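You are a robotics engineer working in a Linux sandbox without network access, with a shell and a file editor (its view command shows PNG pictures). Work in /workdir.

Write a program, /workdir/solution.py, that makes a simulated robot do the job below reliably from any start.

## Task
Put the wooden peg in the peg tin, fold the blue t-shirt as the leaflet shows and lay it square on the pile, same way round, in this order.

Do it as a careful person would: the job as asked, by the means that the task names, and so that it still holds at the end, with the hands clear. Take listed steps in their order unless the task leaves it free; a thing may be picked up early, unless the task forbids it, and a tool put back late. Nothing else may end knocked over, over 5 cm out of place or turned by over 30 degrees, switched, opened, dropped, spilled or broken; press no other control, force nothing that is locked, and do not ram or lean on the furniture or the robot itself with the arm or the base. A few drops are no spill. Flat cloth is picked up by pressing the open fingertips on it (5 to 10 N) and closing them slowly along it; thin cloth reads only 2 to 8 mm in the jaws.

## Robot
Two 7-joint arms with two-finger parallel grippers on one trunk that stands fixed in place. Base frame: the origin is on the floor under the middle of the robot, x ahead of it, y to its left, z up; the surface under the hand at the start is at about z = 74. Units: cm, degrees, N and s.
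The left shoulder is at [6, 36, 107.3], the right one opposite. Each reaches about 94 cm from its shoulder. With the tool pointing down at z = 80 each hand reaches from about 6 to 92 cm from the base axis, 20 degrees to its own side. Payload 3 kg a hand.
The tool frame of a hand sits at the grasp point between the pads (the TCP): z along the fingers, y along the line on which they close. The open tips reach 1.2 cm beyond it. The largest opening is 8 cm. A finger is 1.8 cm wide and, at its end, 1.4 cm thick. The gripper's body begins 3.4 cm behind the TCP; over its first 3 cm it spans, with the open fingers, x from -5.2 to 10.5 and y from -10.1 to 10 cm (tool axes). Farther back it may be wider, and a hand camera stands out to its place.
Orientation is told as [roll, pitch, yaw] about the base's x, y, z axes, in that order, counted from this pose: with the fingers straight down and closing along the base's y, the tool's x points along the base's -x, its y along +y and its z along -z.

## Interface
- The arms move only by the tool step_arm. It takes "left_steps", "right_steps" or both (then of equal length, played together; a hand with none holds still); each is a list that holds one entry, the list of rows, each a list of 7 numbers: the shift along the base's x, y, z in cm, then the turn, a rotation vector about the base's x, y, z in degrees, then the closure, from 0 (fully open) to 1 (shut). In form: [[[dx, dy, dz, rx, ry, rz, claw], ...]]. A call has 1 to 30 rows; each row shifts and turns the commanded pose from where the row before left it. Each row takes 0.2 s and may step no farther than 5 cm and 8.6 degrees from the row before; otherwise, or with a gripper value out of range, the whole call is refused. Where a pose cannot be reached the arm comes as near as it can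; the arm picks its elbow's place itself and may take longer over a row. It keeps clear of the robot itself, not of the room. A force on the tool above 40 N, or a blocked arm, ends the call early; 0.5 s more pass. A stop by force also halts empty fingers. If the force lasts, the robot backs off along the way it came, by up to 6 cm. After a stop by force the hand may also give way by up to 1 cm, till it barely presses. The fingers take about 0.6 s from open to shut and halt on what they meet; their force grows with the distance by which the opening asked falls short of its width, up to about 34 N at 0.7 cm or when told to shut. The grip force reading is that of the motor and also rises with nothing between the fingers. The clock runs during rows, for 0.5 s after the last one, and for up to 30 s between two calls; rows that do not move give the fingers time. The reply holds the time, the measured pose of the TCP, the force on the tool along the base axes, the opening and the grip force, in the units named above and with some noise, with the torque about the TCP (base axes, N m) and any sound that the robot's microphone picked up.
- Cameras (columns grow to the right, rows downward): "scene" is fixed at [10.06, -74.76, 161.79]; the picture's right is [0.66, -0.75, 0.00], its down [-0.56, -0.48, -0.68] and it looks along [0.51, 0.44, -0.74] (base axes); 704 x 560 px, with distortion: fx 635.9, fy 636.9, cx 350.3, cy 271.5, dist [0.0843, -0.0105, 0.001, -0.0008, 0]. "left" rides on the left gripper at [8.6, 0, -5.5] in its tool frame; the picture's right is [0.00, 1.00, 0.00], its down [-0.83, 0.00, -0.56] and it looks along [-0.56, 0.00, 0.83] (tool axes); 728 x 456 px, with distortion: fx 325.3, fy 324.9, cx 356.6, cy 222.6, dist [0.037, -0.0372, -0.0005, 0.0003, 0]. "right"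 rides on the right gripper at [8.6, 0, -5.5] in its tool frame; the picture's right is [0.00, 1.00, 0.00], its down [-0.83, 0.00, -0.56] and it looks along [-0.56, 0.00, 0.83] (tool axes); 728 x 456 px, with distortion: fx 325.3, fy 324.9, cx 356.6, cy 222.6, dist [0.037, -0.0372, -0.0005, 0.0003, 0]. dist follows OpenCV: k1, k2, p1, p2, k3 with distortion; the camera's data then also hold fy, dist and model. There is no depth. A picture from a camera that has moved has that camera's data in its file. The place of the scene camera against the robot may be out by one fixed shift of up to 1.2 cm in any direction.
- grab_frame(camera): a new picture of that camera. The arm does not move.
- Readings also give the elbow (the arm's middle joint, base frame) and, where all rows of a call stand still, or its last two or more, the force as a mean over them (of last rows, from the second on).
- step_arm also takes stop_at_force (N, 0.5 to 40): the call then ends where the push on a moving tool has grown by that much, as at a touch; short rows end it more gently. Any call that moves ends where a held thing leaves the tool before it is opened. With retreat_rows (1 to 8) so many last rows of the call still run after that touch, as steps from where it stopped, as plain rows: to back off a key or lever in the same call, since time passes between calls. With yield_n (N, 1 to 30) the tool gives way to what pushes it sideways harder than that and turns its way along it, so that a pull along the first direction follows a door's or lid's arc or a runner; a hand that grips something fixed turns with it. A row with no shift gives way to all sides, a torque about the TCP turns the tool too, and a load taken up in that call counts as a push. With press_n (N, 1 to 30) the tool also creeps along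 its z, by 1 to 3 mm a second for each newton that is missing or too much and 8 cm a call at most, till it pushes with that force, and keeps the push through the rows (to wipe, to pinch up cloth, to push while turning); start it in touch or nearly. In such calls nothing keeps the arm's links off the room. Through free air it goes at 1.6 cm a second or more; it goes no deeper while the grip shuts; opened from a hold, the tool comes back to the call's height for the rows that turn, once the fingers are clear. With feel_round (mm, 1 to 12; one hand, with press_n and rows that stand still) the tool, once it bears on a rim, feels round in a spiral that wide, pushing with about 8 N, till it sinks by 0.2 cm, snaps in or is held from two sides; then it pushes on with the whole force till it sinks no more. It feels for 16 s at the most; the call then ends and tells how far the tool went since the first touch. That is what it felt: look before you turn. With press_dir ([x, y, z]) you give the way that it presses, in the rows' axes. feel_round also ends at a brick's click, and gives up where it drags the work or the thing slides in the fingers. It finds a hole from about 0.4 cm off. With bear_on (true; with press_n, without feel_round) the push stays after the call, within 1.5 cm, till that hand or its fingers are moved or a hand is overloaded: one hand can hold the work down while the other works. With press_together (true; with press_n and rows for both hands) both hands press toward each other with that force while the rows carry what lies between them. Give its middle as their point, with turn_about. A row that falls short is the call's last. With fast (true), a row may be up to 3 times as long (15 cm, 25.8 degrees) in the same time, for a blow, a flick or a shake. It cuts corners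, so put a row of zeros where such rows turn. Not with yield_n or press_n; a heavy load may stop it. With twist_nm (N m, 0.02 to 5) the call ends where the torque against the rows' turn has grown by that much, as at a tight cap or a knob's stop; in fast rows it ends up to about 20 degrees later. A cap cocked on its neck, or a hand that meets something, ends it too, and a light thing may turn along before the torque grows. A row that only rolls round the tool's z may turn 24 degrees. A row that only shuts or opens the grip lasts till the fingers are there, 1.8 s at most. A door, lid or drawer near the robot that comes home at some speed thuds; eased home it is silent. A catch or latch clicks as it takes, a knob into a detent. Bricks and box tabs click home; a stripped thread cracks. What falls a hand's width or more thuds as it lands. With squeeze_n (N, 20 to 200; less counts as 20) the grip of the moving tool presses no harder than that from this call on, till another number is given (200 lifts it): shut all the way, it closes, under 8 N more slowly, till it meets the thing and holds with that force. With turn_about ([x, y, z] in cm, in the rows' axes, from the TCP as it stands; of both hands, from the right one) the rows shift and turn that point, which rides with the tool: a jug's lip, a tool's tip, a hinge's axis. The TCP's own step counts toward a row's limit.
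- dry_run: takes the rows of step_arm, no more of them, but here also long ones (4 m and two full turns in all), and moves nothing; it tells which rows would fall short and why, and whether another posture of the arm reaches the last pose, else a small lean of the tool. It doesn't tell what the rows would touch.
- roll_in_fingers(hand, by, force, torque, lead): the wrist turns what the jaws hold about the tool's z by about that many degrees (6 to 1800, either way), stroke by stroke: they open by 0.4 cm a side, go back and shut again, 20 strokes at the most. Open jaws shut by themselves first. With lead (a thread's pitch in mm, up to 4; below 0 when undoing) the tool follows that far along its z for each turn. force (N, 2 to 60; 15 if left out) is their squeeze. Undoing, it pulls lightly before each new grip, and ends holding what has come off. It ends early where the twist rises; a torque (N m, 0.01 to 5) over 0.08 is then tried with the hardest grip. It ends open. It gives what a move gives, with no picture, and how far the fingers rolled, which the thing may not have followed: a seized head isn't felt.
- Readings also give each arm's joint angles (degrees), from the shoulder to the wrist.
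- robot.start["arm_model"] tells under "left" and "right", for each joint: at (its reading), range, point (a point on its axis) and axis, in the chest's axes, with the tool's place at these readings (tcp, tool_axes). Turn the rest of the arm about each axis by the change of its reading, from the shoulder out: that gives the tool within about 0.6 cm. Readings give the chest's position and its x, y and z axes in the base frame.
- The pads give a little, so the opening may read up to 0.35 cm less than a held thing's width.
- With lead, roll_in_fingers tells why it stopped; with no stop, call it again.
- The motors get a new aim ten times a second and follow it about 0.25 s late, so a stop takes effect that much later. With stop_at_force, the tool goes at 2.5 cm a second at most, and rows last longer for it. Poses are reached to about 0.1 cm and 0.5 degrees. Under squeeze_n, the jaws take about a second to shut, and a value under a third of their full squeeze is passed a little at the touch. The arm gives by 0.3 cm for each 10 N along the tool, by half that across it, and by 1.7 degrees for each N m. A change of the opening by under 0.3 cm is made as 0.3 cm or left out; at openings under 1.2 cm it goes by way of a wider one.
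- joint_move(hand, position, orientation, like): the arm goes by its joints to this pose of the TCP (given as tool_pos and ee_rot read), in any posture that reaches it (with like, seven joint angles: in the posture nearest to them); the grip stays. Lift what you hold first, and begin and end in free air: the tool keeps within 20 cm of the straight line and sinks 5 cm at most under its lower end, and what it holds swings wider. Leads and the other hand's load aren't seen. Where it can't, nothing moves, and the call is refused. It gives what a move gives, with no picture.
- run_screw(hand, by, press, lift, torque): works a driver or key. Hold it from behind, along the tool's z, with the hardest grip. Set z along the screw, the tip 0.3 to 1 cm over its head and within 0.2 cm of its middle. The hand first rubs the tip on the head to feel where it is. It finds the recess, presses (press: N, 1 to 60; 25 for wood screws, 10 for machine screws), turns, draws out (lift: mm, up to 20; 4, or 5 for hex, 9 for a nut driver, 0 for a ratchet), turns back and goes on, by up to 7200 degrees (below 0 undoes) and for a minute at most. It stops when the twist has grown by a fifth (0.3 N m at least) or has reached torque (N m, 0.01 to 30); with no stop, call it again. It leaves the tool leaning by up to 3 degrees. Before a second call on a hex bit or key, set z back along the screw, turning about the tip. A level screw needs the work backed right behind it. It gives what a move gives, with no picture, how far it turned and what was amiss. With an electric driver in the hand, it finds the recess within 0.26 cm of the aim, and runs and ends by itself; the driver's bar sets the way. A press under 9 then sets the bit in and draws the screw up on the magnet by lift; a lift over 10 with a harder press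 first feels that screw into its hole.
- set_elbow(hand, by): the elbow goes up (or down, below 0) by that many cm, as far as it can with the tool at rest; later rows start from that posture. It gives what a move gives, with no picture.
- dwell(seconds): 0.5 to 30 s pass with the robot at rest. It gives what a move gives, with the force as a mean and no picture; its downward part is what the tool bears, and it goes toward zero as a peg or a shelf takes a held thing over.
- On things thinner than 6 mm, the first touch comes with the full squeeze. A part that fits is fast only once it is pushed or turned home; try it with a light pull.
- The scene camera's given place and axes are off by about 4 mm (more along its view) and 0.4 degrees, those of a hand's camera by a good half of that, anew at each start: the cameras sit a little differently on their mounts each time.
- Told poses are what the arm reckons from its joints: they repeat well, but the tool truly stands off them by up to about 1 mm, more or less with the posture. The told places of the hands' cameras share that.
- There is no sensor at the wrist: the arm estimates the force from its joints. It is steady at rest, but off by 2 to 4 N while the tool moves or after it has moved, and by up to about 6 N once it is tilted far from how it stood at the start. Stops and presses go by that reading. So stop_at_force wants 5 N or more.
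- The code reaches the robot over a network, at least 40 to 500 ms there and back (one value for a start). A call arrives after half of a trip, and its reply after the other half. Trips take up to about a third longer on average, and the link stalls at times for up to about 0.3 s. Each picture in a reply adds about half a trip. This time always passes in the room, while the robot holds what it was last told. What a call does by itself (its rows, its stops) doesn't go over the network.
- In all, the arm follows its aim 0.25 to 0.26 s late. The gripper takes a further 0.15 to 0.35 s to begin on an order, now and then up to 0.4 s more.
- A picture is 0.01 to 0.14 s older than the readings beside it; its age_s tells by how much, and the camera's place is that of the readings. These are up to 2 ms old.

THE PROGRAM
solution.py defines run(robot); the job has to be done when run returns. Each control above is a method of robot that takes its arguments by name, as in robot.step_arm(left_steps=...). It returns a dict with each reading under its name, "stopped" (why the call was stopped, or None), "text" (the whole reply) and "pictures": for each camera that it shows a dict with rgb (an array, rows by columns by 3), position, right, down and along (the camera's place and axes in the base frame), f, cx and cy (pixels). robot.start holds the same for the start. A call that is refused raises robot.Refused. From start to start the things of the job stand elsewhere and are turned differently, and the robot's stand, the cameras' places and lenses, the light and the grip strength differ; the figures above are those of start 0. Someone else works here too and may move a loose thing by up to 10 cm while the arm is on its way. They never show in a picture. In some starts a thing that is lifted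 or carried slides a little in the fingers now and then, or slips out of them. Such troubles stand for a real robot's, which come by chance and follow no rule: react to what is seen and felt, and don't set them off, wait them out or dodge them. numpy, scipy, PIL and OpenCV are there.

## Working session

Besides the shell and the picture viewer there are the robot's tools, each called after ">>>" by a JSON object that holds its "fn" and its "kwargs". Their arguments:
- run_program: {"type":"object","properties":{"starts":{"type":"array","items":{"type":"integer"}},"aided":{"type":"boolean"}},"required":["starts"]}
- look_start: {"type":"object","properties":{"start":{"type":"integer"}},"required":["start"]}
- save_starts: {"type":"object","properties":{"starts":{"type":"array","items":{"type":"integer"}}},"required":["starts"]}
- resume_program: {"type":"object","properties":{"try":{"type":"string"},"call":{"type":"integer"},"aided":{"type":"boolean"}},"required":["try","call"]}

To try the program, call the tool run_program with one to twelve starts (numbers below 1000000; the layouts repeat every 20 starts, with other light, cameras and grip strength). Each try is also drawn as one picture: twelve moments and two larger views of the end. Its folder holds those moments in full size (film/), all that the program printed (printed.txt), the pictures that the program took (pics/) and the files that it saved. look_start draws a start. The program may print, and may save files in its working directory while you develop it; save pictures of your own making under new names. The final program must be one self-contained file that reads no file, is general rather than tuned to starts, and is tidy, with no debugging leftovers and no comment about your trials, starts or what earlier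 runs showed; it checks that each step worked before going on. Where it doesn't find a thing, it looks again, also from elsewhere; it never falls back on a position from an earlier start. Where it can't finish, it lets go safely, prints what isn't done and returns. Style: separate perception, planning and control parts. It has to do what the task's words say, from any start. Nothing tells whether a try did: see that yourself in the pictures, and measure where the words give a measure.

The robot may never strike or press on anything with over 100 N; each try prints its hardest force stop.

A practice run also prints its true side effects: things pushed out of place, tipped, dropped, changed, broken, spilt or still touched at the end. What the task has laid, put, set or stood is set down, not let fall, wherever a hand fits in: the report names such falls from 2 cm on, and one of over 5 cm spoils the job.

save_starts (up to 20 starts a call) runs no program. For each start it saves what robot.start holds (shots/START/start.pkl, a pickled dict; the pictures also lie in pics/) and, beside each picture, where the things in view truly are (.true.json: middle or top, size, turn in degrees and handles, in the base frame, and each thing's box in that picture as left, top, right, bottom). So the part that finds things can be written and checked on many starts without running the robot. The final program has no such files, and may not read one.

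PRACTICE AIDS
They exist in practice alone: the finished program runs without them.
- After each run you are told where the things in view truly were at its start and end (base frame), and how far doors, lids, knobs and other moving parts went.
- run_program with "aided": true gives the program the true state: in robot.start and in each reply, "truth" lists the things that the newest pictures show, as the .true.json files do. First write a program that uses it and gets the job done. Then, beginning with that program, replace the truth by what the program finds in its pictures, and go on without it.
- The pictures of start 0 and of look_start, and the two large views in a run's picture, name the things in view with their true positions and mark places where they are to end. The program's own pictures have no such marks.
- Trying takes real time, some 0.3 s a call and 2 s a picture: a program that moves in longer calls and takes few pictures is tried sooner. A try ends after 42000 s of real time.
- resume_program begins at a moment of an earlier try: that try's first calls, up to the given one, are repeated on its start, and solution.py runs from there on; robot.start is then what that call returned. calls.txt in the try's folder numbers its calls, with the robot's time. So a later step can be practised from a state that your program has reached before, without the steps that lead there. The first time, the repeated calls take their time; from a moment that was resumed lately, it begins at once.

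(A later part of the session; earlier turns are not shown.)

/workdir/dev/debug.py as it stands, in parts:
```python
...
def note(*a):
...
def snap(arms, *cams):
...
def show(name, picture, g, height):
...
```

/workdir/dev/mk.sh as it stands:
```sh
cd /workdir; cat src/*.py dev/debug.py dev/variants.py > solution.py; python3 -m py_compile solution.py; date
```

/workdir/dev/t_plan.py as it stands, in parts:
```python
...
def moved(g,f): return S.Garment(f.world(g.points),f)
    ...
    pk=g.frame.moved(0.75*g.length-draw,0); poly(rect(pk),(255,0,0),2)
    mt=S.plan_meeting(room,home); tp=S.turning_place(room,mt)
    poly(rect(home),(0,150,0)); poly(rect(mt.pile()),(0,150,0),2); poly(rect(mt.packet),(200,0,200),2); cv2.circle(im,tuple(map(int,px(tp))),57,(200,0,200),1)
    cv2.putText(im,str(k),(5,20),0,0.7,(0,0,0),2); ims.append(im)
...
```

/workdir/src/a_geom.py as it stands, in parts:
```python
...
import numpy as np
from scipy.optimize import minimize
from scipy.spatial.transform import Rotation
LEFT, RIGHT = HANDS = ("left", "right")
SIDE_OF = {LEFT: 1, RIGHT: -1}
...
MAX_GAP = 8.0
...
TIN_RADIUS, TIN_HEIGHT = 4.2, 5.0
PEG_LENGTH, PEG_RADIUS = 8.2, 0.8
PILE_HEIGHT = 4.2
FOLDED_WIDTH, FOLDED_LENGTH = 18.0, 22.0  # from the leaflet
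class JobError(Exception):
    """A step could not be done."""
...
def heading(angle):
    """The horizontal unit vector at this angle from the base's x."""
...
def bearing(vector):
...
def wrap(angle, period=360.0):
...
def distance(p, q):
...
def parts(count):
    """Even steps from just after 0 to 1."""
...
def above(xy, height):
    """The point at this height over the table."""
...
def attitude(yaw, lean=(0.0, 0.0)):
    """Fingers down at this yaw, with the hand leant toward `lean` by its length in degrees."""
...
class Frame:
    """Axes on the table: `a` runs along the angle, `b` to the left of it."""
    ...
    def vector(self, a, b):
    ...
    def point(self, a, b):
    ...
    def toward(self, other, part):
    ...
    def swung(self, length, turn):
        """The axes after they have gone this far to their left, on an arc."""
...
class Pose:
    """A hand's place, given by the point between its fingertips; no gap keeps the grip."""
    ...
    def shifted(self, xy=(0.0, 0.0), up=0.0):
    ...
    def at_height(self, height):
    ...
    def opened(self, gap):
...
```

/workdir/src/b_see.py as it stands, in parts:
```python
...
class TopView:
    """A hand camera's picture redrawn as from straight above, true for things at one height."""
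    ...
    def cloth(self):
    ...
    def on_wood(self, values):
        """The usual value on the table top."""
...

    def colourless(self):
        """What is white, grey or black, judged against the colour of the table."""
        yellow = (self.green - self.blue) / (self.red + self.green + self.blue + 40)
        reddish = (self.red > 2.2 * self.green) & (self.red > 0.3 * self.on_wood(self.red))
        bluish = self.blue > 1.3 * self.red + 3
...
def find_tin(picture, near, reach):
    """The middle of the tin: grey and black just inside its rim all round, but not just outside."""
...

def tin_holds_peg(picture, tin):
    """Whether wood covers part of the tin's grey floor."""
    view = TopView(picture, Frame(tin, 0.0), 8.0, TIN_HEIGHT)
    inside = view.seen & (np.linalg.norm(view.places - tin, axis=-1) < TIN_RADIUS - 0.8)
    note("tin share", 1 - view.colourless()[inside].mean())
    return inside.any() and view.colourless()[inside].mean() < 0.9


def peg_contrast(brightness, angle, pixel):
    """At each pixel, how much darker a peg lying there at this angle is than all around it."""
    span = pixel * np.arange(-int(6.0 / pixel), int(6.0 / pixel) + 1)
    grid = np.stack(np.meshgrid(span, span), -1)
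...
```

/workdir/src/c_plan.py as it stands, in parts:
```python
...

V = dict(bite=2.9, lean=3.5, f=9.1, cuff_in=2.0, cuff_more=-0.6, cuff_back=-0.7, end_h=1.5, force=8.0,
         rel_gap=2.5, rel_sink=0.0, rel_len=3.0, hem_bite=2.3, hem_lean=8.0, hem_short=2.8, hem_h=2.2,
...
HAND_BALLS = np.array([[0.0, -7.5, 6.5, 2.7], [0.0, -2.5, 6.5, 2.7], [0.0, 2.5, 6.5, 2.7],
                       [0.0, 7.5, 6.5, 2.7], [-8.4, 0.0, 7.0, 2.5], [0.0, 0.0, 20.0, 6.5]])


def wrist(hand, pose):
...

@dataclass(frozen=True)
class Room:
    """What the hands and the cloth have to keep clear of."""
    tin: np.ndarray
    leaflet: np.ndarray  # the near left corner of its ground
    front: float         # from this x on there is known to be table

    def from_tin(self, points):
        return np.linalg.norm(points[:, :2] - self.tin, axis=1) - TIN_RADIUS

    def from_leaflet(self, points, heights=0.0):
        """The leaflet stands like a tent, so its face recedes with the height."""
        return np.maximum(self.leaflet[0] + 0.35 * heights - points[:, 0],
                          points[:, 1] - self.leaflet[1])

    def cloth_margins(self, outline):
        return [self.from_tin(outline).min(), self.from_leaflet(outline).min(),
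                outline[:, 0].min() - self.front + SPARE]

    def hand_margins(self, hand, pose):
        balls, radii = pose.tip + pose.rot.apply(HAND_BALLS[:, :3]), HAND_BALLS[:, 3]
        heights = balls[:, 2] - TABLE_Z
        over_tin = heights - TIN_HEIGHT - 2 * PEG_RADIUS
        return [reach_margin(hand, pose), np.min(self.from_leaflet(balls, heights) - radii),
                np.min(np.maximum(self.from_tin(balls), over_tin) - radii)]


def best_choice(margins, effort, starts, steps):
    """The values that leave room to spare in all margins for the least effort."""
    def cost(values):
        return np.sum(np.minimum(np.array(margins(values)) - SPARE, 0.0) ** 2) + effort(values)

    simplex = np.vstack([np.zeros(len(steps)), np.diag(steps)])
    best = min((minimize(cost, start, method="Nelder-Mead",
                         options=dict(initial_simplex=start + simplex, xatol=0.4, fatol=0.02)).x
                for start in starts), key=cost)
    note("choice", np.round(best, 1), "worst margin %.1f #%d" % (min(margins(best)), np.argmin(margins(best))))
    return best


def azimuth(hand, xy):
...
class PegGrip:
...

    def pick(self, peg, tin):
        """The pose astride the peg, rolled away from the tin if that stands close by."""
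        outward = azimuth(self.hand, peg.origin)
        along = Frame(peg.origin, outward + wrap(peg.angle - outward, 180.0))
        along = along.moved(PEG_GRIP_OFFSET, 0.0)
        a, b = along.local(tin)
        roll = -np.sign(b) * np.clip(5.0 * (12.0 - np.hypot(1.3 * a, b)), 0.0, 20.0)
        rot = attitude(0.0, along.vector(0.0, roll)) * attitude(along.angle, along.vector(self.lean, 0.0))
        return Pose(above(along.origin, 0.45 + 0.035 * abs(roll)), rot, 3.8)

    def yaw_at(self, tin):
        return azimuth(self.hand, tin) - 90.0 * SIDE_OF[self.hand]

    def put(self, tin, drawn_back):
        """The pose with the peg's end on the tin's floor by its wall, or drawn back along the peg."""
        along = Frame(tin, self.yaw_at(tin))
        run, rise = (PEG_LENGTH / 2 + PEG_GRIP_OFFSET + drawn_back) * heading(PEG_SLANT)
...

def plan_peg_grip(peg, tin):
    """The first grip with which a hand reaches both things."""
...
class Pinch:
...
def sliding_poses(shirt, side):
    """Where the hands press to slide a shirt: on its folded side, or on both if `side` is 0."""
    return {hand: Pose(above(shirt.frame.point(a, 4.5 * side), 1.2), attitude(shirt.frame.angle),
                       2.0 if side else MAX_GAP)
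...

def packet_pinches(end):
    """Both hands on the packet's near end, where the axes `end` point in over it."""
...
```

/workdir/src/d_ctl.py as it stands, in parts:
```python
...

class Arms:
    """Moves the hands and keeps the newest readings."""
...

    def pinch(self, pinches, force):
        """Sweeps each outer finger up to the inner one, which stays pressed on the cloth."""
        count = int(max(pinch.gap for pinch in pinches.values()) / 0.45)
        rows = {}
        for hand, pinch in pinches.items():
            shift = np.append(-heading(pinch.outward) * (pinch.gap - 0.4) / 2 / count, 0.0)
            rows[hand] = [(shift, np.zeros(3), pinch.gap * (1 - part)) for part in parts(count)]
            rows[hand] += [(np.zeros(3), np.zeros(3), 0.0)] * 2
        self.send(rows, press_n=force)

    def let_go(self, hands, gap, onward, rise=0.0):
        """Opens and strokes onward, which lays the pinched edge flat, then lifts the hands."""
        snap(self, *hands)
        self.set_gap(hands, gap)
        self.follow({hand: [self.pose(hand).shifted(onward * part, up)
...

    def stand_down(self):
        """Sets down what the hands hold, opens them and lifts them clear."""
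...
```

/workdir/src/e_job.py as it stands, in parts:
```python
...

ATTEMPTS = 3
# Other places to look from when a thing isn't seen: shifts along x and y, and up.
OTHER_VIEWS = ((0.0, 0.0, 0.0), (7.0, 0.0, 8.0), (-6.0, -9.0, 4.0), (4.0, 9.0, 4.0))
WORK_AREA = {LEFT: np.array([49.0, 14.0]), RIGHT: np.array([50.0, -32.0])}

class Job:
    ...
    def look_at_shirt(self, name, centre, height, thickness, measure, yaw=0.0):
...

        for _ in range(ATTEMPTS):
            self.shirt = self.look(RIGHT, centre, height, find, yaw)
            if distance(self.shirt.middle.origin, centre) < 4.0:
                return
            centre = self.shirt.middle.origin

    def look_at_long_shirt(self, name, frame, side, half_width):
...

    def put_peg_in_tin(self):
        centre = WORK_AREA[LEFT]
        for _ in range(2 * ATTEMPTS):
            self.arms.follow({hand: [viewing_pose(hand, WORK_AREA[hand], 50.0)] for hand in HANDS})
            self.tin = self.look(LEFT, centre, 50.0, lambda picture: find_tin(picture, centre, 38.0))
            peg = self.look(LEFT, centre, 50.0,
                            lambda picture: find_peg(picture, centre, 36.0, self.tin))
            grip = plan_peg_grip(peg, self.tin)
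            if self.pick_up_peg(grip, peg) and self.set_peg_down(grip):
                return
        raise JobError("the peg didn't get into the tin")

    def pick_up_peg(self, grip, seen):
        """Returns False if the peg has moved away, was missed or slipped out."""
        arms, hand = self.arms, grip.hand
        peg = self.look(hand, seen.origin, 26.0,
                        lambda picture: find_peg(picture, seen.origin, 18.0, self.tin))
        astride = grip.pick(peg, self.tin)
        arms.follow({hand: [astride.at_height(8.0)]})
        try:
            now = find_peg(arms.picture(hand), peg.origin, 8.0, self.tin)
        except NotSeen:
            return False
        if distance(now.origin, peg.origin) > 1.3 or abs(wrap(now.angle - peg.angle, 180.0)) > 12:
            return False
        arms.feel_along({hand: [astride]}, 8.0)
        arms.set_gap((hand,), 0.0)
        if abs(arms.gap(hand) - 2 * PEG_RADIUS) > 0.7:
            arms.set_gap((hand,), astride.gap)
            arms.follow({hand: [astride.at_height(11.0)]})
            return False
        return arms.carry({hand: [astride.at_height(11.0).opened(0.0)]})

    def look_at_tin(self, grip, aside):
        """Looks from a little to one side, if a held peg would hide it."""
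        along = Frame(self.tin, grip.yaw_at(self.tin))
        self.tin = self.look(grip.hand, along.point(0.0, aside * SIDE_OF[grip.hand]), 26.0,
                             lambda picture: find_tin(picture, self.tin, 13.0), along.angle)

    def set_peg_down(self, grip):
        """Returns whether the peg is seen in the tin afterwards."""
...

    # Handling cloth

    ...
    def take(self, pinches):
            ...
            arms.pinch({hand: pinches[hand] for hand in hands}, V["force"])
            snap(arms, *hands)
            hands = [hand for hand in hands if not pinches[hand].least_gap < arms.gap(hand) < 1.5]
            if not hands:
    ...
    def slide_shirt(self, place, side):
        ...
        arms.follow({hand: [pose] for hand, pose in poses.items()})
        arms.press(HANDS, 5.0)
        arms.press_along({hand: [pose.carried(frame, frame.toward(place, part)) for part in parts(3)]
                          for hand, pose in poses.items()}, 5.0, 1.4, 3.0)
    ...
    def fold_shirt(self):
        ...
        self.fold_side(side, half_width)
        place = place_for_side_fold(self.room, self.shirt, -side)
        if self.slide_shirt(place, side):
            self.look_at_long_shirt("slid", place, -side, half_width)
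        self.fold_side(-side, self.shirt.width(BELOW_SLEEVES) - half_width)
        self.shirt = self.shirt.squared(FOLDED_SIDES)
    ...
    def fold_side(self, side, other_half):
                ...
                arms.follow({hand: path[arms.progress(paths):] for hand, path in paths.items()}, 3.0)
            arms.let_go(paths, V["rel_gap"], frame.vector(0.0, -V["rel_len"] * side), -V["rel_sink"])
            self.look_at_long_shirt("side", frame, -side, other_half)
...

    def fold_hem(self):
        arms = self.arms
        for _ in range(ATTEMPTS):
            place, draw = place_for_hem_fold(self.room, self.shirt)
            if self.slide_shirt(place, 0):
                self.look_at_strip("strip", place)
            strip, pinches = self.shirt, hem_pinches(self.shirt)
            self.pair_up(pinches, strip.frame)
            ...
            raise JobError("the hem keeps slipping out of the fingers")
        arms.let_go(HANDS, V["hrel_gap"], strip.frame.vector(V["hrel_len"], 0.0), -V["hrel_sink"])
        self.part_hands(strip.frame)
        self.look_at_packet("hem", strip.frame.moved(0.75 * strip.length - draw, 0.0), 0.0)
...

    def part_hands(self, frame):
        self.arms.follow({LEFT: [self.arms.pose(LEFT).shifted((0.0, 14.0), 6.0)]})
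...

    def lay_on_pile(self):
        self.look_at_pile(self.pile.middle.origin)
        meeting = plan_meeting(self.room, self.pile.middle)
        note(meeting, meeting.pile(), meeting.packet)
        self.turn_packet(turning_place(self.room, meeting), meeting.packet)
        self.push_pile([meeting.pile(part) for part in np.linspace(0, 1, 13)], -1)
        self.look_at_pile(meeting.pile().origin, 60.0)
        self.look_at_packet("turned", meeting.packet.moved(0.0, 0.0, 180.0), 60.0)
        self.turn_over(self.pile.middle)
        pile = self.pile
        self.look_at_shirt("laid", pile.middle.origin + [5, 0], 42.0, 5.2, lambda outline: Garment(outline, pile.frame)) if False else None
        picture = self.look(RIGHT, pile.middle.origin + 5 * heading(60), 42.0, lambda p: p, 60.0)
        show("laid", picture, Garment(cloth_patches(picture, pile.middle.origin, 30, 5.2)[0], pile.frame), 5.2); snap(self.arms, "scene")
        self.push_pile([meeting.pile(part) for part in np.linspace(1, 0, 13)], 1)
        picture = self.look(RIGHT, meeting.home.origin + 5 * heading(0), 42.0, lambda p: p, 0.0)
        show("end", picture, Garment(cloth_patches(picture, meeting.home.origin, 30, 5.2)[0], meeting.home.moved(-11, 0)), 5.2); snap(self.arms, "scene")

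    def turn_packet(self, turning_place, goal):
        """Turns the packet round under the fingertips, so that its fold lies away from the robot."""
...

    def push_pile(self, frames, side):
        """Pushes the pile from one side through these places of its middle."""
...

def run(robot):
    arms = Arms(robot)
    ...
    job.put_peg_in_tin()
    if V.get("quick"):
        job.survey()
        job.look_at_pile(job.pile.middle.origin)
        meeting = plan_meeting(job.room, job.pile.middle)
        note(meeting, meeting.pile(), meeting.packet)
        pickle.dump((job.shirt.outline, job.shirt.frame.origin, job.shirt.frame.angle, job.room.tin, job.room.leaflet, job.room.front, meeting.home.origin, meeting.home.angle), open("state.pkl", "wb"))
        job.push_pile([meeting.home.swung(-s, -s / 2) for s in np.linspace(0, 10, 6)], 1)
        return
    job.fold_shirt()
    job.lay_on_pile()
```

```bash
cd /workdir && cp -r src src_014 && python3 - <<'E'
import re
def sub(f,a,b,n=1):
    s=open(f).read(); assert s.count(a)>=1,(f,a); open(f,'w').write(s.replace(a,b) if n==0 else s.replace(a,b,n))
def between(f,a,b,new):
    s=open(f).read(); i=s.index(a); j=s.index(b,i) if b else len(s); open(f,'w').write(s[:i]+new+s[j:])
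A,B,C,D,E=['src/'+n+'.py' for n in 'a_geom b_see c_plan d_ctl e_job'.split()]
sub(A,"from scipy.optimize","from scipy.interpolate import BPoly\nfrom scipy.optimize")
# perception
between(B,"    def colourless(self):","        reddish =",'''    def yellow(self):
        return (self.green - self.blue) / (self.red + self.green + self.blue + 40)

    def colourless(self):
        """What is white, grey or black, judged against the colour of the table."""
        yellow = self.yellow()
''')
between(B,"def tin_holds_peg","def peg_contrast",'''def tin_holds_peg(picture, tin):
    """Whether a streak of the colour of wood crosses the tin's grey inside."""
    view = TopView(picture, Frame(tin, 0.0), 8.0, TIN_HEIGHT)
    inside = view.seen & (np.linalg.norm(view.places - tin, axis=-1) < TIN_RADIUS - 0.7)
    streaks = cv2.morphologyEx(view.yellow() / view.on_wood(view.yellow()), cv2.MORPH_TOPHAT,
                               cv2.getStructuringElement(cv2.MORPH_ELLIPSE, (21, 21)))
    note("tin share", np.percentile(streaks[inside], 95))
    return np.sum(inside & (streaks > 0.48)) > 0.05 * inside.sum()


''')
# planning
between(C,"V = dict(","SPARE =",'''V = dict(bite=2.9, lean=3.5, f=9.1, cuff_in=2.0, cuff_more=-1.2, cuff_back=-0.2, end_h=1.5, force=8.0,
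         rel_gap=2.5, rel_len=3.0, hem_bite=2.3, hem_lean=8.0, hem_short=2.8, hem_h=2.2,
         hrel_gap=2.5, hrel_len=3.5, pk_bite=3.2, pk_lean=6.0, lay_from=13.3, lay_in=3.9, lay_h=2.0, lay_lean=12.0,
         lay_gap=3.5, lay_up=0.3, lay_len=4.0)

''')
sub(C,'''[0.0, 0.0, 20.0, 6.5]])
''','''[0.0, 0.0, 20.0, 6.5]])
PALM = np.array([(x, y, 4.6) for x in (-2.3, 0.0, 2.3) for y in range(-10, 11)])  # its underside
''')
between(C,"    def pick(self, peg, tin):","    def yaw_at",'''    def pick(self, peg, tin):
        """The pose astride the peg, rolled aside as far as the palm needs to clear the tin."""
        outward = azimuth(self.hand, peg.origin)
        along = Frame(peg.origin, outward + wrap(peg.angle - outward, 180.0))
        leant = attitude(along.angle, along.vector(self.lean, 0.0))

        def clearance(pose):
            palm = pose.tip + pose.rot.apply(PALM) - above(tin, TIN_HEIGHT)
            beside = np.linalg.norm(palm[:, :2], axis=1) - TIN_RADIUS - 0.7
            return min(np.maximum(beside, palm[:, 2]).min(), 0.25)

        return max((Pose(above(along.point(PEG_GRIP_OFFSET, 0.0), 0.45 + 0.04 * abs(roll)),
                         attitude(0.0, along.vector(0.0, roll)) * leant, 3.8)
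                    for roll in sorted(range(-20, 21, 2), key=abs)), key=clearance)

''')
sub(C,'''def plan_peg_grip(''','''def laying_back_path(astride):
    """An arc about the peg's free end, which lays it flat even if it hangs from the fingers."""
    outward = heading(bearing(astride.rot.apply([1.0, 0.0, 0.0])))
    radius = PEG_LENGTH / 2 + PEG_GRIP_OFFSET
    return [astride.opened(0.0).shifted(radius * (cos - 1) * outward, radius * sin)
            for cos, sin in map(heading, (75.0, 50.0, 25.0, 0.0))]


def plan_peg_grip(''')
between(C,"def packet_pinches(end):","@dataclass(frozen=True)\nclass Meeting",'''HANG = 21.0  # the height of the fingertips at which a packet held by its fold just hangs free
OVER_PILE = HANG + PILE_HEIGHT + 0.6


def packet_pose(hand, frame, height, lean):
    """Both hands lean to the left, which keeps the left arm away from the right shoulder."""
    return pair_pose(hand, frame, height, lean, splay=(19.0, 8.5))


def packet_pinches(fold):
    """Both hands on the packet's fold, where the axes `fold` point out over it."""
    poses = {hand: packet_pose(hand, fold, 0.0, V["pk_lean"]) for hand in HANDS}
    return {hand: Pinch(pose.tip[:2], fold.angle, V["pk_bite"], 2.4, pose.rot)
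            for hand, pose in poses.items()}


def lifted(fold, part):
    """The axes under the held fold, on its way up."""
    return fold.moved(-V["pk_bite"] - 0.45 * HANG * part ** 1.5, 0.0)


def lifting_paths(fold):
    return {hand: [packet_pose(hand, lifted(fold, part), 0.6 + (OVER_PILE - 0.6) * part,
                               V["pk_lean"] * (1 - part)) for part in parts(8)] for hand in HANDS}


def laying_paths(fold, pile):
    """Over to the collar of the pile (its middle's axes), then down and back to its fold."""
    start, end = pile.moved(V["lay_from"], 0.0), pile.moved(V["lay_in"] - FOLDED_LENGTH / 2, 0.0)
    eased = parts(14) - np.sin(2 * np.pi * parts(14)) / (2 * np.pi)
    stations = [(lifted(fold, 1.0).toward(start, part), OVER_PILE, 0.0) for part in eased]
    stations += [(start.toward(end, part), OVER_PILE + (PILE_HEIGHT + V["lay_h"] - OVER_PILE) * part,
                  -V["lay_lean"] * part) for part in parts(14)]
    return {hand: [packet_pose(hand, *station) for station in stations] for hand in HANDS}


def pushing_pose(pile, side, stand_off=0.0):
    """The open fingertips low against one side of the pile; on its left the hand leans away."""
    tip = above(pile.point(0.0, side * (FOLDED_WIDTH / 2 + 1.0 + stand_off)), 0.6)
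    return Pose(tip, attitude(pile.angle + 90, pile.vector(0.0, 27.0 * (side > 0))), MAX_GAP)


def pushing_way(start, goal, side):
    """Places on a smooth curve that the pile can follow when it is pushed from one side."""
    lead = -side * distance(start.origin, goal.origin) / 3
    curve = BPoly(np.array([[start.origin], [start.point(0.0, lead)],
                            [goal.point(0.0, -lead)], [goal.origin]]), [0.0, 1.0])
    return [Frame(curve(part), wrap(bearing(curve(part, 1)) + 90 * side))
            for part in np.linspace(0, 1, 13)]


''')
between(C,"@dataclass(frozen=True)\nclass Meeting",None,'''@dataclass(frozen=True)
class Meeting:
    """Places for the pile and for the packet beside it, within reach of both hands."""
    pile: Frame
    packet: Frame


def plan_meeting(room, home):
    def meeting_at(length, turn, stagger):
        pile = home.swung(length, turn)
        return Meeting(pile, pile.moved(stagger, FOLDED_WIDTH + 4.5))

    def margins(values):
        meeting = meeting_at(*values)
        pile, packet, (length, turn, _) = meeting.pile, meeting.packet, values
        found = [SPARE + length - 25.0 * abs(np.radians(turn)), SPARE + (25.0 - abs(pile.angle)) / 3]
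        for frame in (home.swung(length / 2, turn / 2), pile, packet):
            found += room.cloth_margins(folded_ground(frame))
        for frame, a, height, lean in ((packet, FOLDED_LENGTH / 2, 4.0, V["pk_lean"]),
                                       (pile, V["lay_from"], OVER_PILE, 0.0),
                                       (pile, -FOLDED_LENGTH / 2 - 1.0, 12.0, -V["lay_lean"])):
            poses = {hand: packet_pose(hand, frame.moved(a, 0.0), height, lean) for hand in HANDS}
            found.append(crossing_margin(poses))
            for hand, pose in poses.items():
                found += room.hand_margins(hand, pose)
        return found

    return meeting_at(*best_choice(
        margins, lambda values: 0.03 * values[0] + 0.0003 * values[1] ** 2 + 0.004 * values[2] ** 2,
        [np.array([20.0, angle - home.angle, 0.0]) for angle in (0.0, 15.0, 30.0)], (5, 10, 4)))


def turning_place(room, near):
    """The nearest place at which the packet has room to be turned round."""
    rim = np.hypot(FOLDED_WIDTH, FOLDED_LENGTH) / 2 * heading(np.arange(0, 360, 15)).T
    return near + best_choice(lambda shift: room.cloth_margins(near + shift + rim),
                              sliding_effort, [np.zeros(2)], (2, -2))


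''')
sub(C,"4.5 * side), 1.2), attitude","4.5 * side), 0.9), attitude")
# control
between(D,"    def pinch(self","    def let_go",'''    def pinch(self, pinches, force):
        """Sweeps each outer finger up to the inner one, which stays pressed on the cloth."""
        for _ in range(ATTEMPTS):
            count = 1 + int(max(self.gap(hand) for hand in pinches) / 0.5)
            rows = {}
            for hand, pinch in pinches.items():
                gap = self.gap(hand)
                shift = np.append(-heading(pinch.outward) * (gap - 0.4) / 2 / count, 0.0)
                rows[hand] = [(shift, np.zeros(3), gap * (1 - part)) for part in parts(count)]
                rows[hand] += [(np.zeros(3), np.zeros(3), 0.0)] * 2
            if not self.send(rows, press_n=force):
                return

''')
sub(D,'''class Arms:''','''ATTEMPTS = 3


class Arms:''')
sub(E,"ATTEMPTS = 3\n","")
# job
between(E,"    def put_peg_in_tin","    # Handling cloth",'''    def put_peg_in_tin(self):
        centre = WORK_AREA[LEFT]
        for _ in range(2 * ATTEMPTS):
            self.arms.follow({hand: [viewing_pose(hand, WORK_AREA[hand], 50.0)] for hand in HANDS})
            self.tin = self.look(LEFT, centre, 50.0, lambda picture: find_tin(picture, centre, 38.0))
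            peg = self.look(LEFT, centre, 50.0,
                            lambda picture: find_peg(picture, centre, 36.0, self.tin))
            grip = plan_peg_grip(peg, self.tin)
            astride = self.grip_peg(grip, peg)
            if astride and self.take_peg_to_tin(grip, astride):
                return
        raise JobError("the peg didn't get into the tin")

    def grip_peg(self, grip, seen):
        """Returns the pose in which it is gripped, or None if it has moved away or was missed."""
        arms, hand = self.arms, grip.hand
        peg = self.look(hand, seen.origin, 26.0,
                        lambda picture: find_peg(picture, seen.origin, 18.0, self.tin))
        astride = grip.pick(peg, self.tin)
        arms.follow({hand: [astride.at_height(8.0)]})
        try:
            now = find_peg(arms.picture(hand), peg.origin, 8.0, self.tin)
        except NotSeen:
            return None
        if distance(now.origin, peg.origin) > 1.3 or abs(wrap(now.angle - peg.angle, 180.0)) > 12:
            return None
        arms.feel_along({hand: [astride]}, 8.0)
        arms.set_gap((hand,), 0.0)
        if abs(arms.gap(hand) - 2 * PEG_RADIUS) < 0.7:
            return astride
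        self.release_peg(hand)
        return None

    def take_peg_to_tin(self, grip, astride):
        """Returns whether it is in the tin afterwards; if it shifts in the fingers it is laid back."""
        arms, hand = self.arms, grip.hand
        width = arms.gap(hand)
        arms.carry({hand: [astride.at_height(11.0).opened(0.0)]})
        if not self.stand_peg_in_tin(grip, width) and arms.holds(hand):
            note("LAY BACK")
            path = laying_back_path(astride)
            arms.carry({hand: [arms.pose(hand).at_height(14.0), path[0].at_height(14.0)]})
            arms.feel_along({hand: path}, 12.0)
        self.release_peg(hand)
        self.look_at_tin(grip, 0.0)
        return tin_holds_peg(arms.picture(hand), self.tin)

    def stand_peg_in_tin(self, grip, width):
        """Returns whether the peg got down to the tin's floor, held as it was gripped."""
        arms, hand = self.arms, grip.hand
        for _ in range(ATTEMPTS):
            self.look_at_tin(grip, 7.0)
            entry, standing = grip.put(self.tin, 3.0), grip.put(self.tin, 0.0)
            arms.carry({hand: [entry.shifted(up=5.0)]})
            if abs(arms.gap(hand) - width) > 0.1:
                return False
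            try:
                if distance(find_tin(arms.picture(hand), self.tin, 3.0), self.tin) < 1.2:
                    arms.feel_along({hand: [entry, standing]}, 7.0)
                    return arms.pose(hand).height < standing.height + 1.3
            except NotSeen:
                continue
        return False

    def look_at_tin(self, grip, aside):
        """Looks from a little to one side, if a held peg would hide it."""
        along = Frame(self.tin, grip.yaw_at(self.tin))
        self.tin = self.look(grip.hand, along.point(0.0, aside * SIDE_OF[grip.hand]), 26.0,
                             lambda picture: find_tin(picture, self.tin, 13.0), along.angle)

    def release_peg(self, hand):
        self.arms.set_gap((hand,), 2 * PEG_RADIUS + 1.0)
        self.arms.follow({hand: [self.arms.pose(hand).shifted(up=up) for up in (1.5, 9.0)]})

''')
sub(E,'''        arms.press(HANDS, 5.0)
''','''        arms.press(HANDS, 7.0)
''')
between(E,"        place = place_for_side_fold(","        self.fold_side(-side",'''        for _ in range(ATTEMPTS):
            place = place_for_side_fold(self.room, self.shirt, -side)
            if not self.slide_shirt(place, side):
                break
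            self.look_at_long_shirt("slid", place, -side, half_width)
''')
sub(E,''', -V["rel_sink"])''',')'); sub(E,''', -V["hrel_sink"])''',')')
between(E,"            place, draw = place_for_hem_fold","            strip, pinches =",'''            draw = self.bring_strip_within_reach()
''')
sub(E,'''    def fold_hem(self):''','''    def bring_strip_within_reach(self):
        """Returns how far it still has to be drawn in once its hem is held."""
        for _ in range(ATTEMPTS):
            place, draw = place_for_hem_fold(self.room, self.shirt)
            if not self.slide_shirt(place, 0):
                break
            self.look_at_strip("strip", place)
        return draw

    def fold_hem(self):''')
between(E,"    def lay_on_pile","    def turn_packet",'''    def lay_on_pile(self):
        meeting = plan_meeting(self.room, self.pile.middle)
        note(meeting)
        self.turn_packet(turning_place(self.room, meeting.packet.origin), meeting.packet)
        self.look_at_pile(self.pile.middle.origin)
        home = self.pile.middle
        self.push_pile(home, meeting.pile, -1)
        self.look_at_pile(meeting.pile.origin, 60.0)
        self.look_at_packet("turned", meeting.packet.moved(0.0, 0.0, 180.0), 60.0)
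        self.turn_over(self.pile.middle)
        pile = self.pile
        picture = self.look(RIGHT, pile.middle.origin + 5 * heading(60), 42.0, lambda p: p, 60.0)
        show("laid", picture, Garment(cloth_patches(picture, pile.middle.origin, 30, 5.2)[0], pile.frame), 5.2); snap(self.arms, "scene")
        self.push_pile(pile.middle, home, 1)
        picture = self.look(RIGHT, home.origin + 5 * heading(0), 42.0, lambda p: p, 0.0)
        show("end", picture, Garment(cloth_patches(picture, home.origin, 30, 5.2)[0], home.moved(-11, 0)), 5.2); snap(self.arms, "scene")

''')
between(E,"    def push_pile","def run(robot)",'''    def push_pile(self, start, goal, side):
        """Pushes the pile from one side, by its lowest shirt, so that it slides as a whole."""
        arms = self.arms
        ready = pushing_pose(start, side, 2.5)
        arms.follow({RIGHT: [ready.at_height(height) for height in (14.0, 4.0, 2.0, ready.height)]})
        blocked = arms.feel_along({RIGHT: [pushing_pose(frame, side)
                                           for frame in pushing_way(start, goal, side)]}, 15.0, 4.0)
        note("PUSH", blocked, arms.readings["right_wrist_force"], arms.readings["right_ft_torque"])
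        away = goal.vector(0.0, 3.0 * side)
        arms.follow({RIGHT: [arms.pose(RIGHT).shifted(away, up) for up in (0.5, 13.0)]})
        if blocked:
            raise JobError("the pile doesn't slide")

    def turn_over(self, pile):
        """Lifts the packet by its fold and lays it, collar first and face up, on the pile."""
        arms = self.arms
        for _ in range(ATTEMPTS):
            fold = Frame(self.shirt.frame.origin, wrap(self.shirt.frame.angle + 180.0))
            pinches = packet_pinches(fold)
            self.pair_up(pinches, fold)
            self.take(pinches)
            lifting = lifting_paths(fold)
            if arms.carry(lifting):
                break
            note("SLIP")
            self.lay_back(lifting, fold.vector(3.0, 0.0))
            self.part_hands()
            self.look_at_packet("again", self.shirt.middle, 60.0)
        else:
            raise JobError("the folded shirt keeps slipping out of the fingers")
        snap(arms, "scene")
        if not arms.carry(laying_paths(fold, pile)):
            raise JobError("the folded shirt slipped out of the fingers")
        arms.let_go(HANDS, V["lay_gap"], pile.vector(-V["lay_len"], 0.0), V["lay_up"])
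        self.part_hands()


''')
sub(E,"self.part_hands(strip.frame)","self.part_hands()"); sub(E,"def part_hands(self, frame)","def part_hands(self)")
between(E,'    if V.get("quick"):',"    job.fold_shirt()",'''    if V.get("quick"):
        job.survey()
        job.look_at_pile(job.pile.middle.origin)
        home = job.pile.middle
        job.push_pile(home, home.swung(-3, 0), 1)
        return
''')
sub(D,"        snap(self, *hands)\n","")
sub(E,"            snap(arms, *hands)\n","")
s=open('dev/t_plan.py').read().replace("S.turning_place(room,mt)","S.turning_place(room,mt.packet.origin)").replace("mt.pile()","mt.pile"); open('dev/t_plan.py','w').write(s)
E
echo 'VARIANTS = {k: dict(quick=1) for k in range(20)}' > dev/variants.py; sh dev/mk.sh; python3 dev/t_plan.py
```

```text
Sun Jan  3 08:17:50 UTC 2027
0 1 1.4 0.18258345555316927 | [0. 0. 0.] 2.0 #21 | [2.8 6.7 2.5 0. ] 2.0 #18 | [11.5 25.1  3.4] 0.8 #25 | [0.6 0.1] 2.1 #2 0.5s
1 1 7.3 0.3942087049611224 | [0. 0. 0.] 2.0 #21 | [12.4  8.2  3.5 -2.7] 1.9 #18 | [21.6 -7.   1. ] -0.5 #25 | [0. 0.] 6.4 #2 0.4s
2 1 7.3 0.3775508313337722 | [ 0.2  5.3 -0.1] 2.1 #3 | [ 9.2 12.   3.3 -2. ] 2.0 #6 | [30.9 34.7  0.1] 2.0 #19 | [0. 0.] 7.8 #2 0.5s
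3 1 3.3 0.3304722963261588 | [0. 0. 0.] 2.0 #22 | [ 9.3 11.6  5.8  0. ] 1.9 #6 | [18.2 -2.3  0.2] -1.8 #25 | [0. 0.] 2.9 #2 0.5s
4 1 2.3 0.4368087727556273 | [0. 0. 0.] 2.0 #21 | [10.5  8.3  1.3 -2.3] 1.9 #6 | [16.2 25.4  0.1] -3.6 #25 | [0. 0.] 2.3 #2 0.5s
5 1 0.5 0.26309682615164814 | [-0.1  4.2  0.2] 2.0 #2 | [1.4 6.9 5.3 0.4] 2.0 #24 | [22.9 12.1  5.4] -0.6 #29 | [1.2 0.2] 2.0 #2 0.4s
6 -1 4.8 0.2485273942206152 | [-0.9 -3.4 -1.6] 2.0 #11 | [10.4  4.6  5.7 -1.4] 1.9 #6 | [18.8 -4.8  1.3] -4.6 #25 | [0.2 0.2] 2.0 #2 0.5s
7 1 10.8 0.26580772496234156 | [ 0.   5.1 -0.3] 2.0 #3 | [11.3 10.2  2.5  0. ] 2.0 #6 | [24.6  8.3 -0.1] 1.1 #25 | [0. 0.] 6.3 #2 0.5s
8 1 7.3 0.3272312076951193 | [ 0.   5.3 -0.4] 2.0 #3 | [ 6.  10.1  5.3 -0.1] 2.0 #20 | [18.9 -9.4  3.5] -3.7 #25 | [ 1.2 -0.3] 2.0 #2 0.4s
9 1 4.1 0.19468512370890867 | [ 0.3 13.4 -2.8] 2.0 #3 | [ 6.4  5.   6.9 -2.6] 1.9 #20 | [33.9 46.1 -0.5] 2.0 #19 | [0. 0.] 2.4 #2 0.5s
10 1 10.7 0.35776465223393267 | [-0.   8.3 -1.2] 2.0 #3 | [ 3.6  7.6  5.4 -1.5] 1.9 #6 | [37.1 44.  -0. ] 2.0 #19 | [0. 0.] 6.8 #2 0.5s
11 -1 -0.3 0.3022754464741224 | [-0.  -2.9 -1.2] 2.0 #11 | [ 8.4 14.8  7.3 -1.3] 2.0 #18 | [28.6 19.5  0. ] 2.0 #25 | [0. 0.] 6.0 #2 0.5s
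12 -1 2.0 0.2660958551765691 | [ 5.4 -0.7  1.1] 1.6 #1 | [ 3.1  9.6  1.6 -1.8] 2.0 #6 | [20.1  6.3  0.2] 0.9 #25 | [0. 0.] 2.8 #2 0.4s
13 1 8.6 0.2305460286108418 | [-0.1  8.4 -2.1] 2.0 #3 | [ 0.9  6.9  5.1 -3.2] 2.0 #18 | [ 52.2 -43.6  -1.3] 2.1 #19 | [-0.8 -1.5] 2.3 #0 0.5s
14 1 4.4 0.570733019935596 | [0. 0. 0.] 2.0 #21 | [0.4 5.7 2.7 1.7] 1.9 #18 | [21.5  0.3  3.9] 2.0 #25 | [0.9 0.4] 2.2 #2 0.4s
15 1 10.2 0.24870530632319782 | [0. 0. 0.] 2.0 #21 | [ 8.4  8.6  5.1 -0.3] 2.0 #6 | [25.1 23.4 -0.1] 1.7 #25 | [0. 0.] 5.1 #2 0.4s
16 1 2.3 0.29922258897110726 | [-0.1 10.5 -1.6] 2.0 #2 | [ 2.1 -1.9 13.3  7.8] 2.0 #21 | [28.5 31.6 16. ] 0.1 #19 | [ 0.  -6.7] 2.0 #0 0.6s
17 1 5.3 0.39079800695134376 | [0. 0. 0.] 2.0 #22 | [ 6.7  7.7 -0.1  0. ] 2.0 #6 | [ 7.  10.   9.1] -5.9 #25 | [0. 0.] 2.0 #2 0.5s
18 -1 5.9 0.25995333798239323 | [ 0.6 -2.5 -1.4] 2.0 #11 | [ 5.4 14.  -0.4  0.1] 2.0 #6 | [ 9.4 22.3  0.6] -3.2 #25 | [1.  0.3] 2.0 #2 0.4s
19 1 11.6 0.29742265124694783 | [ 0.2  4.4 -0.4] 2.0 #3 | [10.9  7.8  6.3 -1.2] 2.0 #6 | [20.4 -5.6 -0.1] -4.5 #25 | [ 1. -0.] 2.0 #2 0.5s
```

```bash
cd /workdir && cat > dev/ed.py <<'E'
def sub(f,a,b,n=1):
    s=open(f).read(); assert s.count(a)>=1,(f,a); open(f,'w').write(s.replace(a,b) if n==0 else s.replace(a,b,n))
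def between(f,a,b,new):
    s=open(f).read(); i=s.index(a); j=s.index(b,i) if b else len(s); open(f,'w').write(s[:i]+new+s[j:])
A,B,C,D,E=['/workdir/src/'+n+'.py' for n in 'a_geom b_see c_plan d_ctl e_job'.split()]
E
PYTHONPATH=dev python3 - <<'X'
from ed import *
between(D,"    def let_go","    def stand_down",'''    def let_go(self, hands, gap, onward, rise=0.0, swing=0.0):
        """Opens and strokes onward, which lays the pinched edge flat, then lifts the hands.

        With a swing, in degrees, the wrists stay behind while the fingertips go on.
        """
        self.set_gap(hands, gap)
        back = -swing * heading(bearing(onward))
        self.follow({hand: [
            replace(pose.shifted(onward * part, up), rot=attitude(0.0, back * part) * pose.rot)
            for part, up in ((0.33, rise), (0.67, rise), (1.0, rise), (1.0, 4.0), (1.0, 8.0))]
            for hand, pose in zip(hands, map(self.pose, hands))})

''')
sub(C,'''(pile, -FOLDED_LENGTH / 2 - 1.0, 12.0, -V["lay_lean"])):''','''(pile, -FOLDED_LENGTH / 2, 13.0, V["lay_swing"] - V["lay_lean"]),
                                       (pile, V["lay_in"] - FOLDED_LENGTH / 2, 6.0, -V["lay_lean"])):''')
sub(C,"lay_lean=12.0,","lay_lean=0.0, lay_swing=11.0,"); sub(C,"lay_up=0.3","lay_up=0.7")
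sub(E,'V["lay_up"])','V["lay_up"], V["lay_swing"])')
X
sh dev/mk.sh; python3 dev/t_plan.py | awk -F'|' '{print substr($1,1,3),$4}' | paste - - -; grep -h -B2 "other arm\|meet" runs/013_start*/log.txt | grep -v "^--\|Meeting\|choice\|SHOW" | cut -c1-330 | grep -B1 '!! .*arm' | grep -v "^--"
```

```text
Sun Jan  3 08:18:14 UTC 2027
0 1  [13.8 20.6  0.7] 2.0 #19 	1 1  [22.5 -4.6  0.1] 2.0 #32 	2 1  [30.9 34.7 -0. ] 2.0 #19 
3 1  [20.  -0.2  0.5] 1.9 #32 	4 1  [18.6 27.   0. ] 2.0 #19 	5 1  [27.7  7.5  2.3] 2.0 #19 
6 -  [23.4 -4.8  1.2] 2.0 #32 	7 1  [23.5 11.5  0.2] 2.0 #32 	8 1  [ 23.5 -10.8   3.7] 2.0 #19 
9 1  [33.7 46.3 -0.3] 2.0 #19 	10   [37.  44.1  0. ] 2.0 #19 	11   [26.  24.3  0.1] 2.0 #19 
12   [19.4  8.6  0.2] 2.0 #32 	13   [ 32.8 -17.3   4. ] 2.0 #19 	14   [22.  -0.8  3.2] 2.0 #19 
15   [23.9 25.8 -0. ] 2.0 #19 	16   [27.2 34.2 18.5] 0.2 #19 	17   [13.4 -4.3  2.2] 1.2 #32 
18   [12.  21.9  0.1] 2.0 #19 	19   [24.8 -4.9  1.2] 2.0 #32 	
t=95.0 fold_side/take/follow | l [26.7, -36.4, 75.6] [3, 0, 4] F[0, 0, 1] gap 3.70 gf 0 q[58, 67, 27, 62, -30, 60, 90] | r [56.7, -42.4, 74.7] [4, 0, -28] F[0, 0, 2] gap 3.65 gf 0 q[-7, 30, 0, 133, 13, 16, 9]
   !! ["left hand out of reach, approached as far as the arm can: row 5 (row 5: the arm would meet the robot's body; short by 0.5 cm and 0.0 degrees)"]
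t=250.1 turn_over/let_go/follow | l [30.9, -43.5, 83.2] [12, -19, -66] F[2, 2, 1] gap 3.48 gf 0 q[60, 66, 27, 57, -51, 51, 35] | r [36.5, -54.9, 84.3] [-12, -9, 117] F[-1, 1, 0] gap 3.45 gf 0 q[-22, -3, -12, 160, 31, 28, -179]
   !! ['left hand out of reach, approached as far as the arm can: row 4 (row 4: the arm would meet the other arm; short by 1.1 cm and 0.0 degrees)']
t=235.9 turn_over/part_hands/follow | l [26.3, -29.2, 93.6] [13, -19, -70] F[0, 0, 1] gap 3.56 gf 0 q[50, 27, 26, 108, -44, 36, 38]
   !! ['left hand out of reach, approached as far as the arm can: row 4 (row 4: the arm would meet the other arm; short by 1.6 cm and 0.0 degrees)']
t=213.8 turn_over/let_go/follow | l [28.7, -40.2, 88.3] [12, -19, -76] F[3, -1, -2] gap 3.53 gf 0 q[69, 47, 8, 80, -29, 37, 20] | r [32.4, -52.4, 86.4] [-12, -9, 107] F[-1, 0, 0] gap 3.46 gf 0 q[-160, 34, 105, 170, -40, 30, -121]
   !! ['right hand out of reach, approached as far as the arm can: row 5 (row 5: the arm would meet the other arm; short by 1.9 cm and 0.0 degrees)']
t=206.2 turn_over/let_go/follow | l [29.4, -41.6, 83.7] [12, -19, -72] F[2, 1, 0] gap 3.50 gf 0 q[56, 60, 29, 69, -54, 46, 34] | r [33.8, -53.5, 87.7] [-12, -9, 111] F[1, 0, 1] gap 3.50 gf 0 q[-28, -16, -8, 167, 24, 31, -168]
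   !! ['left hand out of reach, approached as far as the arm can: row 5 (row 5: the arm would meet the other arm; short by 4.0 cm and 0.0 degrees)']
t=197.0 turn_over/let_go/follow | l [26.7, -43.1, 80.2] [12, -19, -73] F[0, 1, -2] gap 3.55 gf 0 q[69, 62, 12, 65, -38, 40, 29] | r [30.4, -55.1, 80.2] [-12, -9, 110] F[1, 1, 0] gap 3.51 gf 0 q[22, 2, -59, 166, 53, 22, -197]
   !! ['left hand out of reach, approached as far as the arm can: row 3 (row 3: the arm would meet the other arm; short by 0.7 cm and 0.0 degrees)', 'stops so far: 1, the hardest at 40 N']
t=222.6 turn_over/part_hands/follow | l [28.0, -33.3, 90.4] [12, -19, -75] F[-2, -1, 0] gap 3.54 gf 0 q[38, 42, 42, 97, -60, 43, 38]
   !! ['left hand out of reach, approached as far as the arm can: row 2 (row 2: the arm would meet the other arm; short by 0.6 cm and 0.0 degrees)']
t=222.2 lay_on_pile/turn_over/carry | l [35.2, -41.4, 90.9] [12, -19, -68] F[1, -2, 0] gap 0.50 gf 39 q[42, 66, 54, 62, -72, 62, 32] | r [38.9, -53.4, 89.3] [-13, -9, 115] F[-1, 2, 2] gap 0.83 gf 21 q[-32, -11, 1, 159, 28, 35, -169]
   !! ['left hand out of reach, approached as far as the arm can: row 23 (row 23: the arm would meet the other arm; short by 2.1 cm and 1.0 degrees)']
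```

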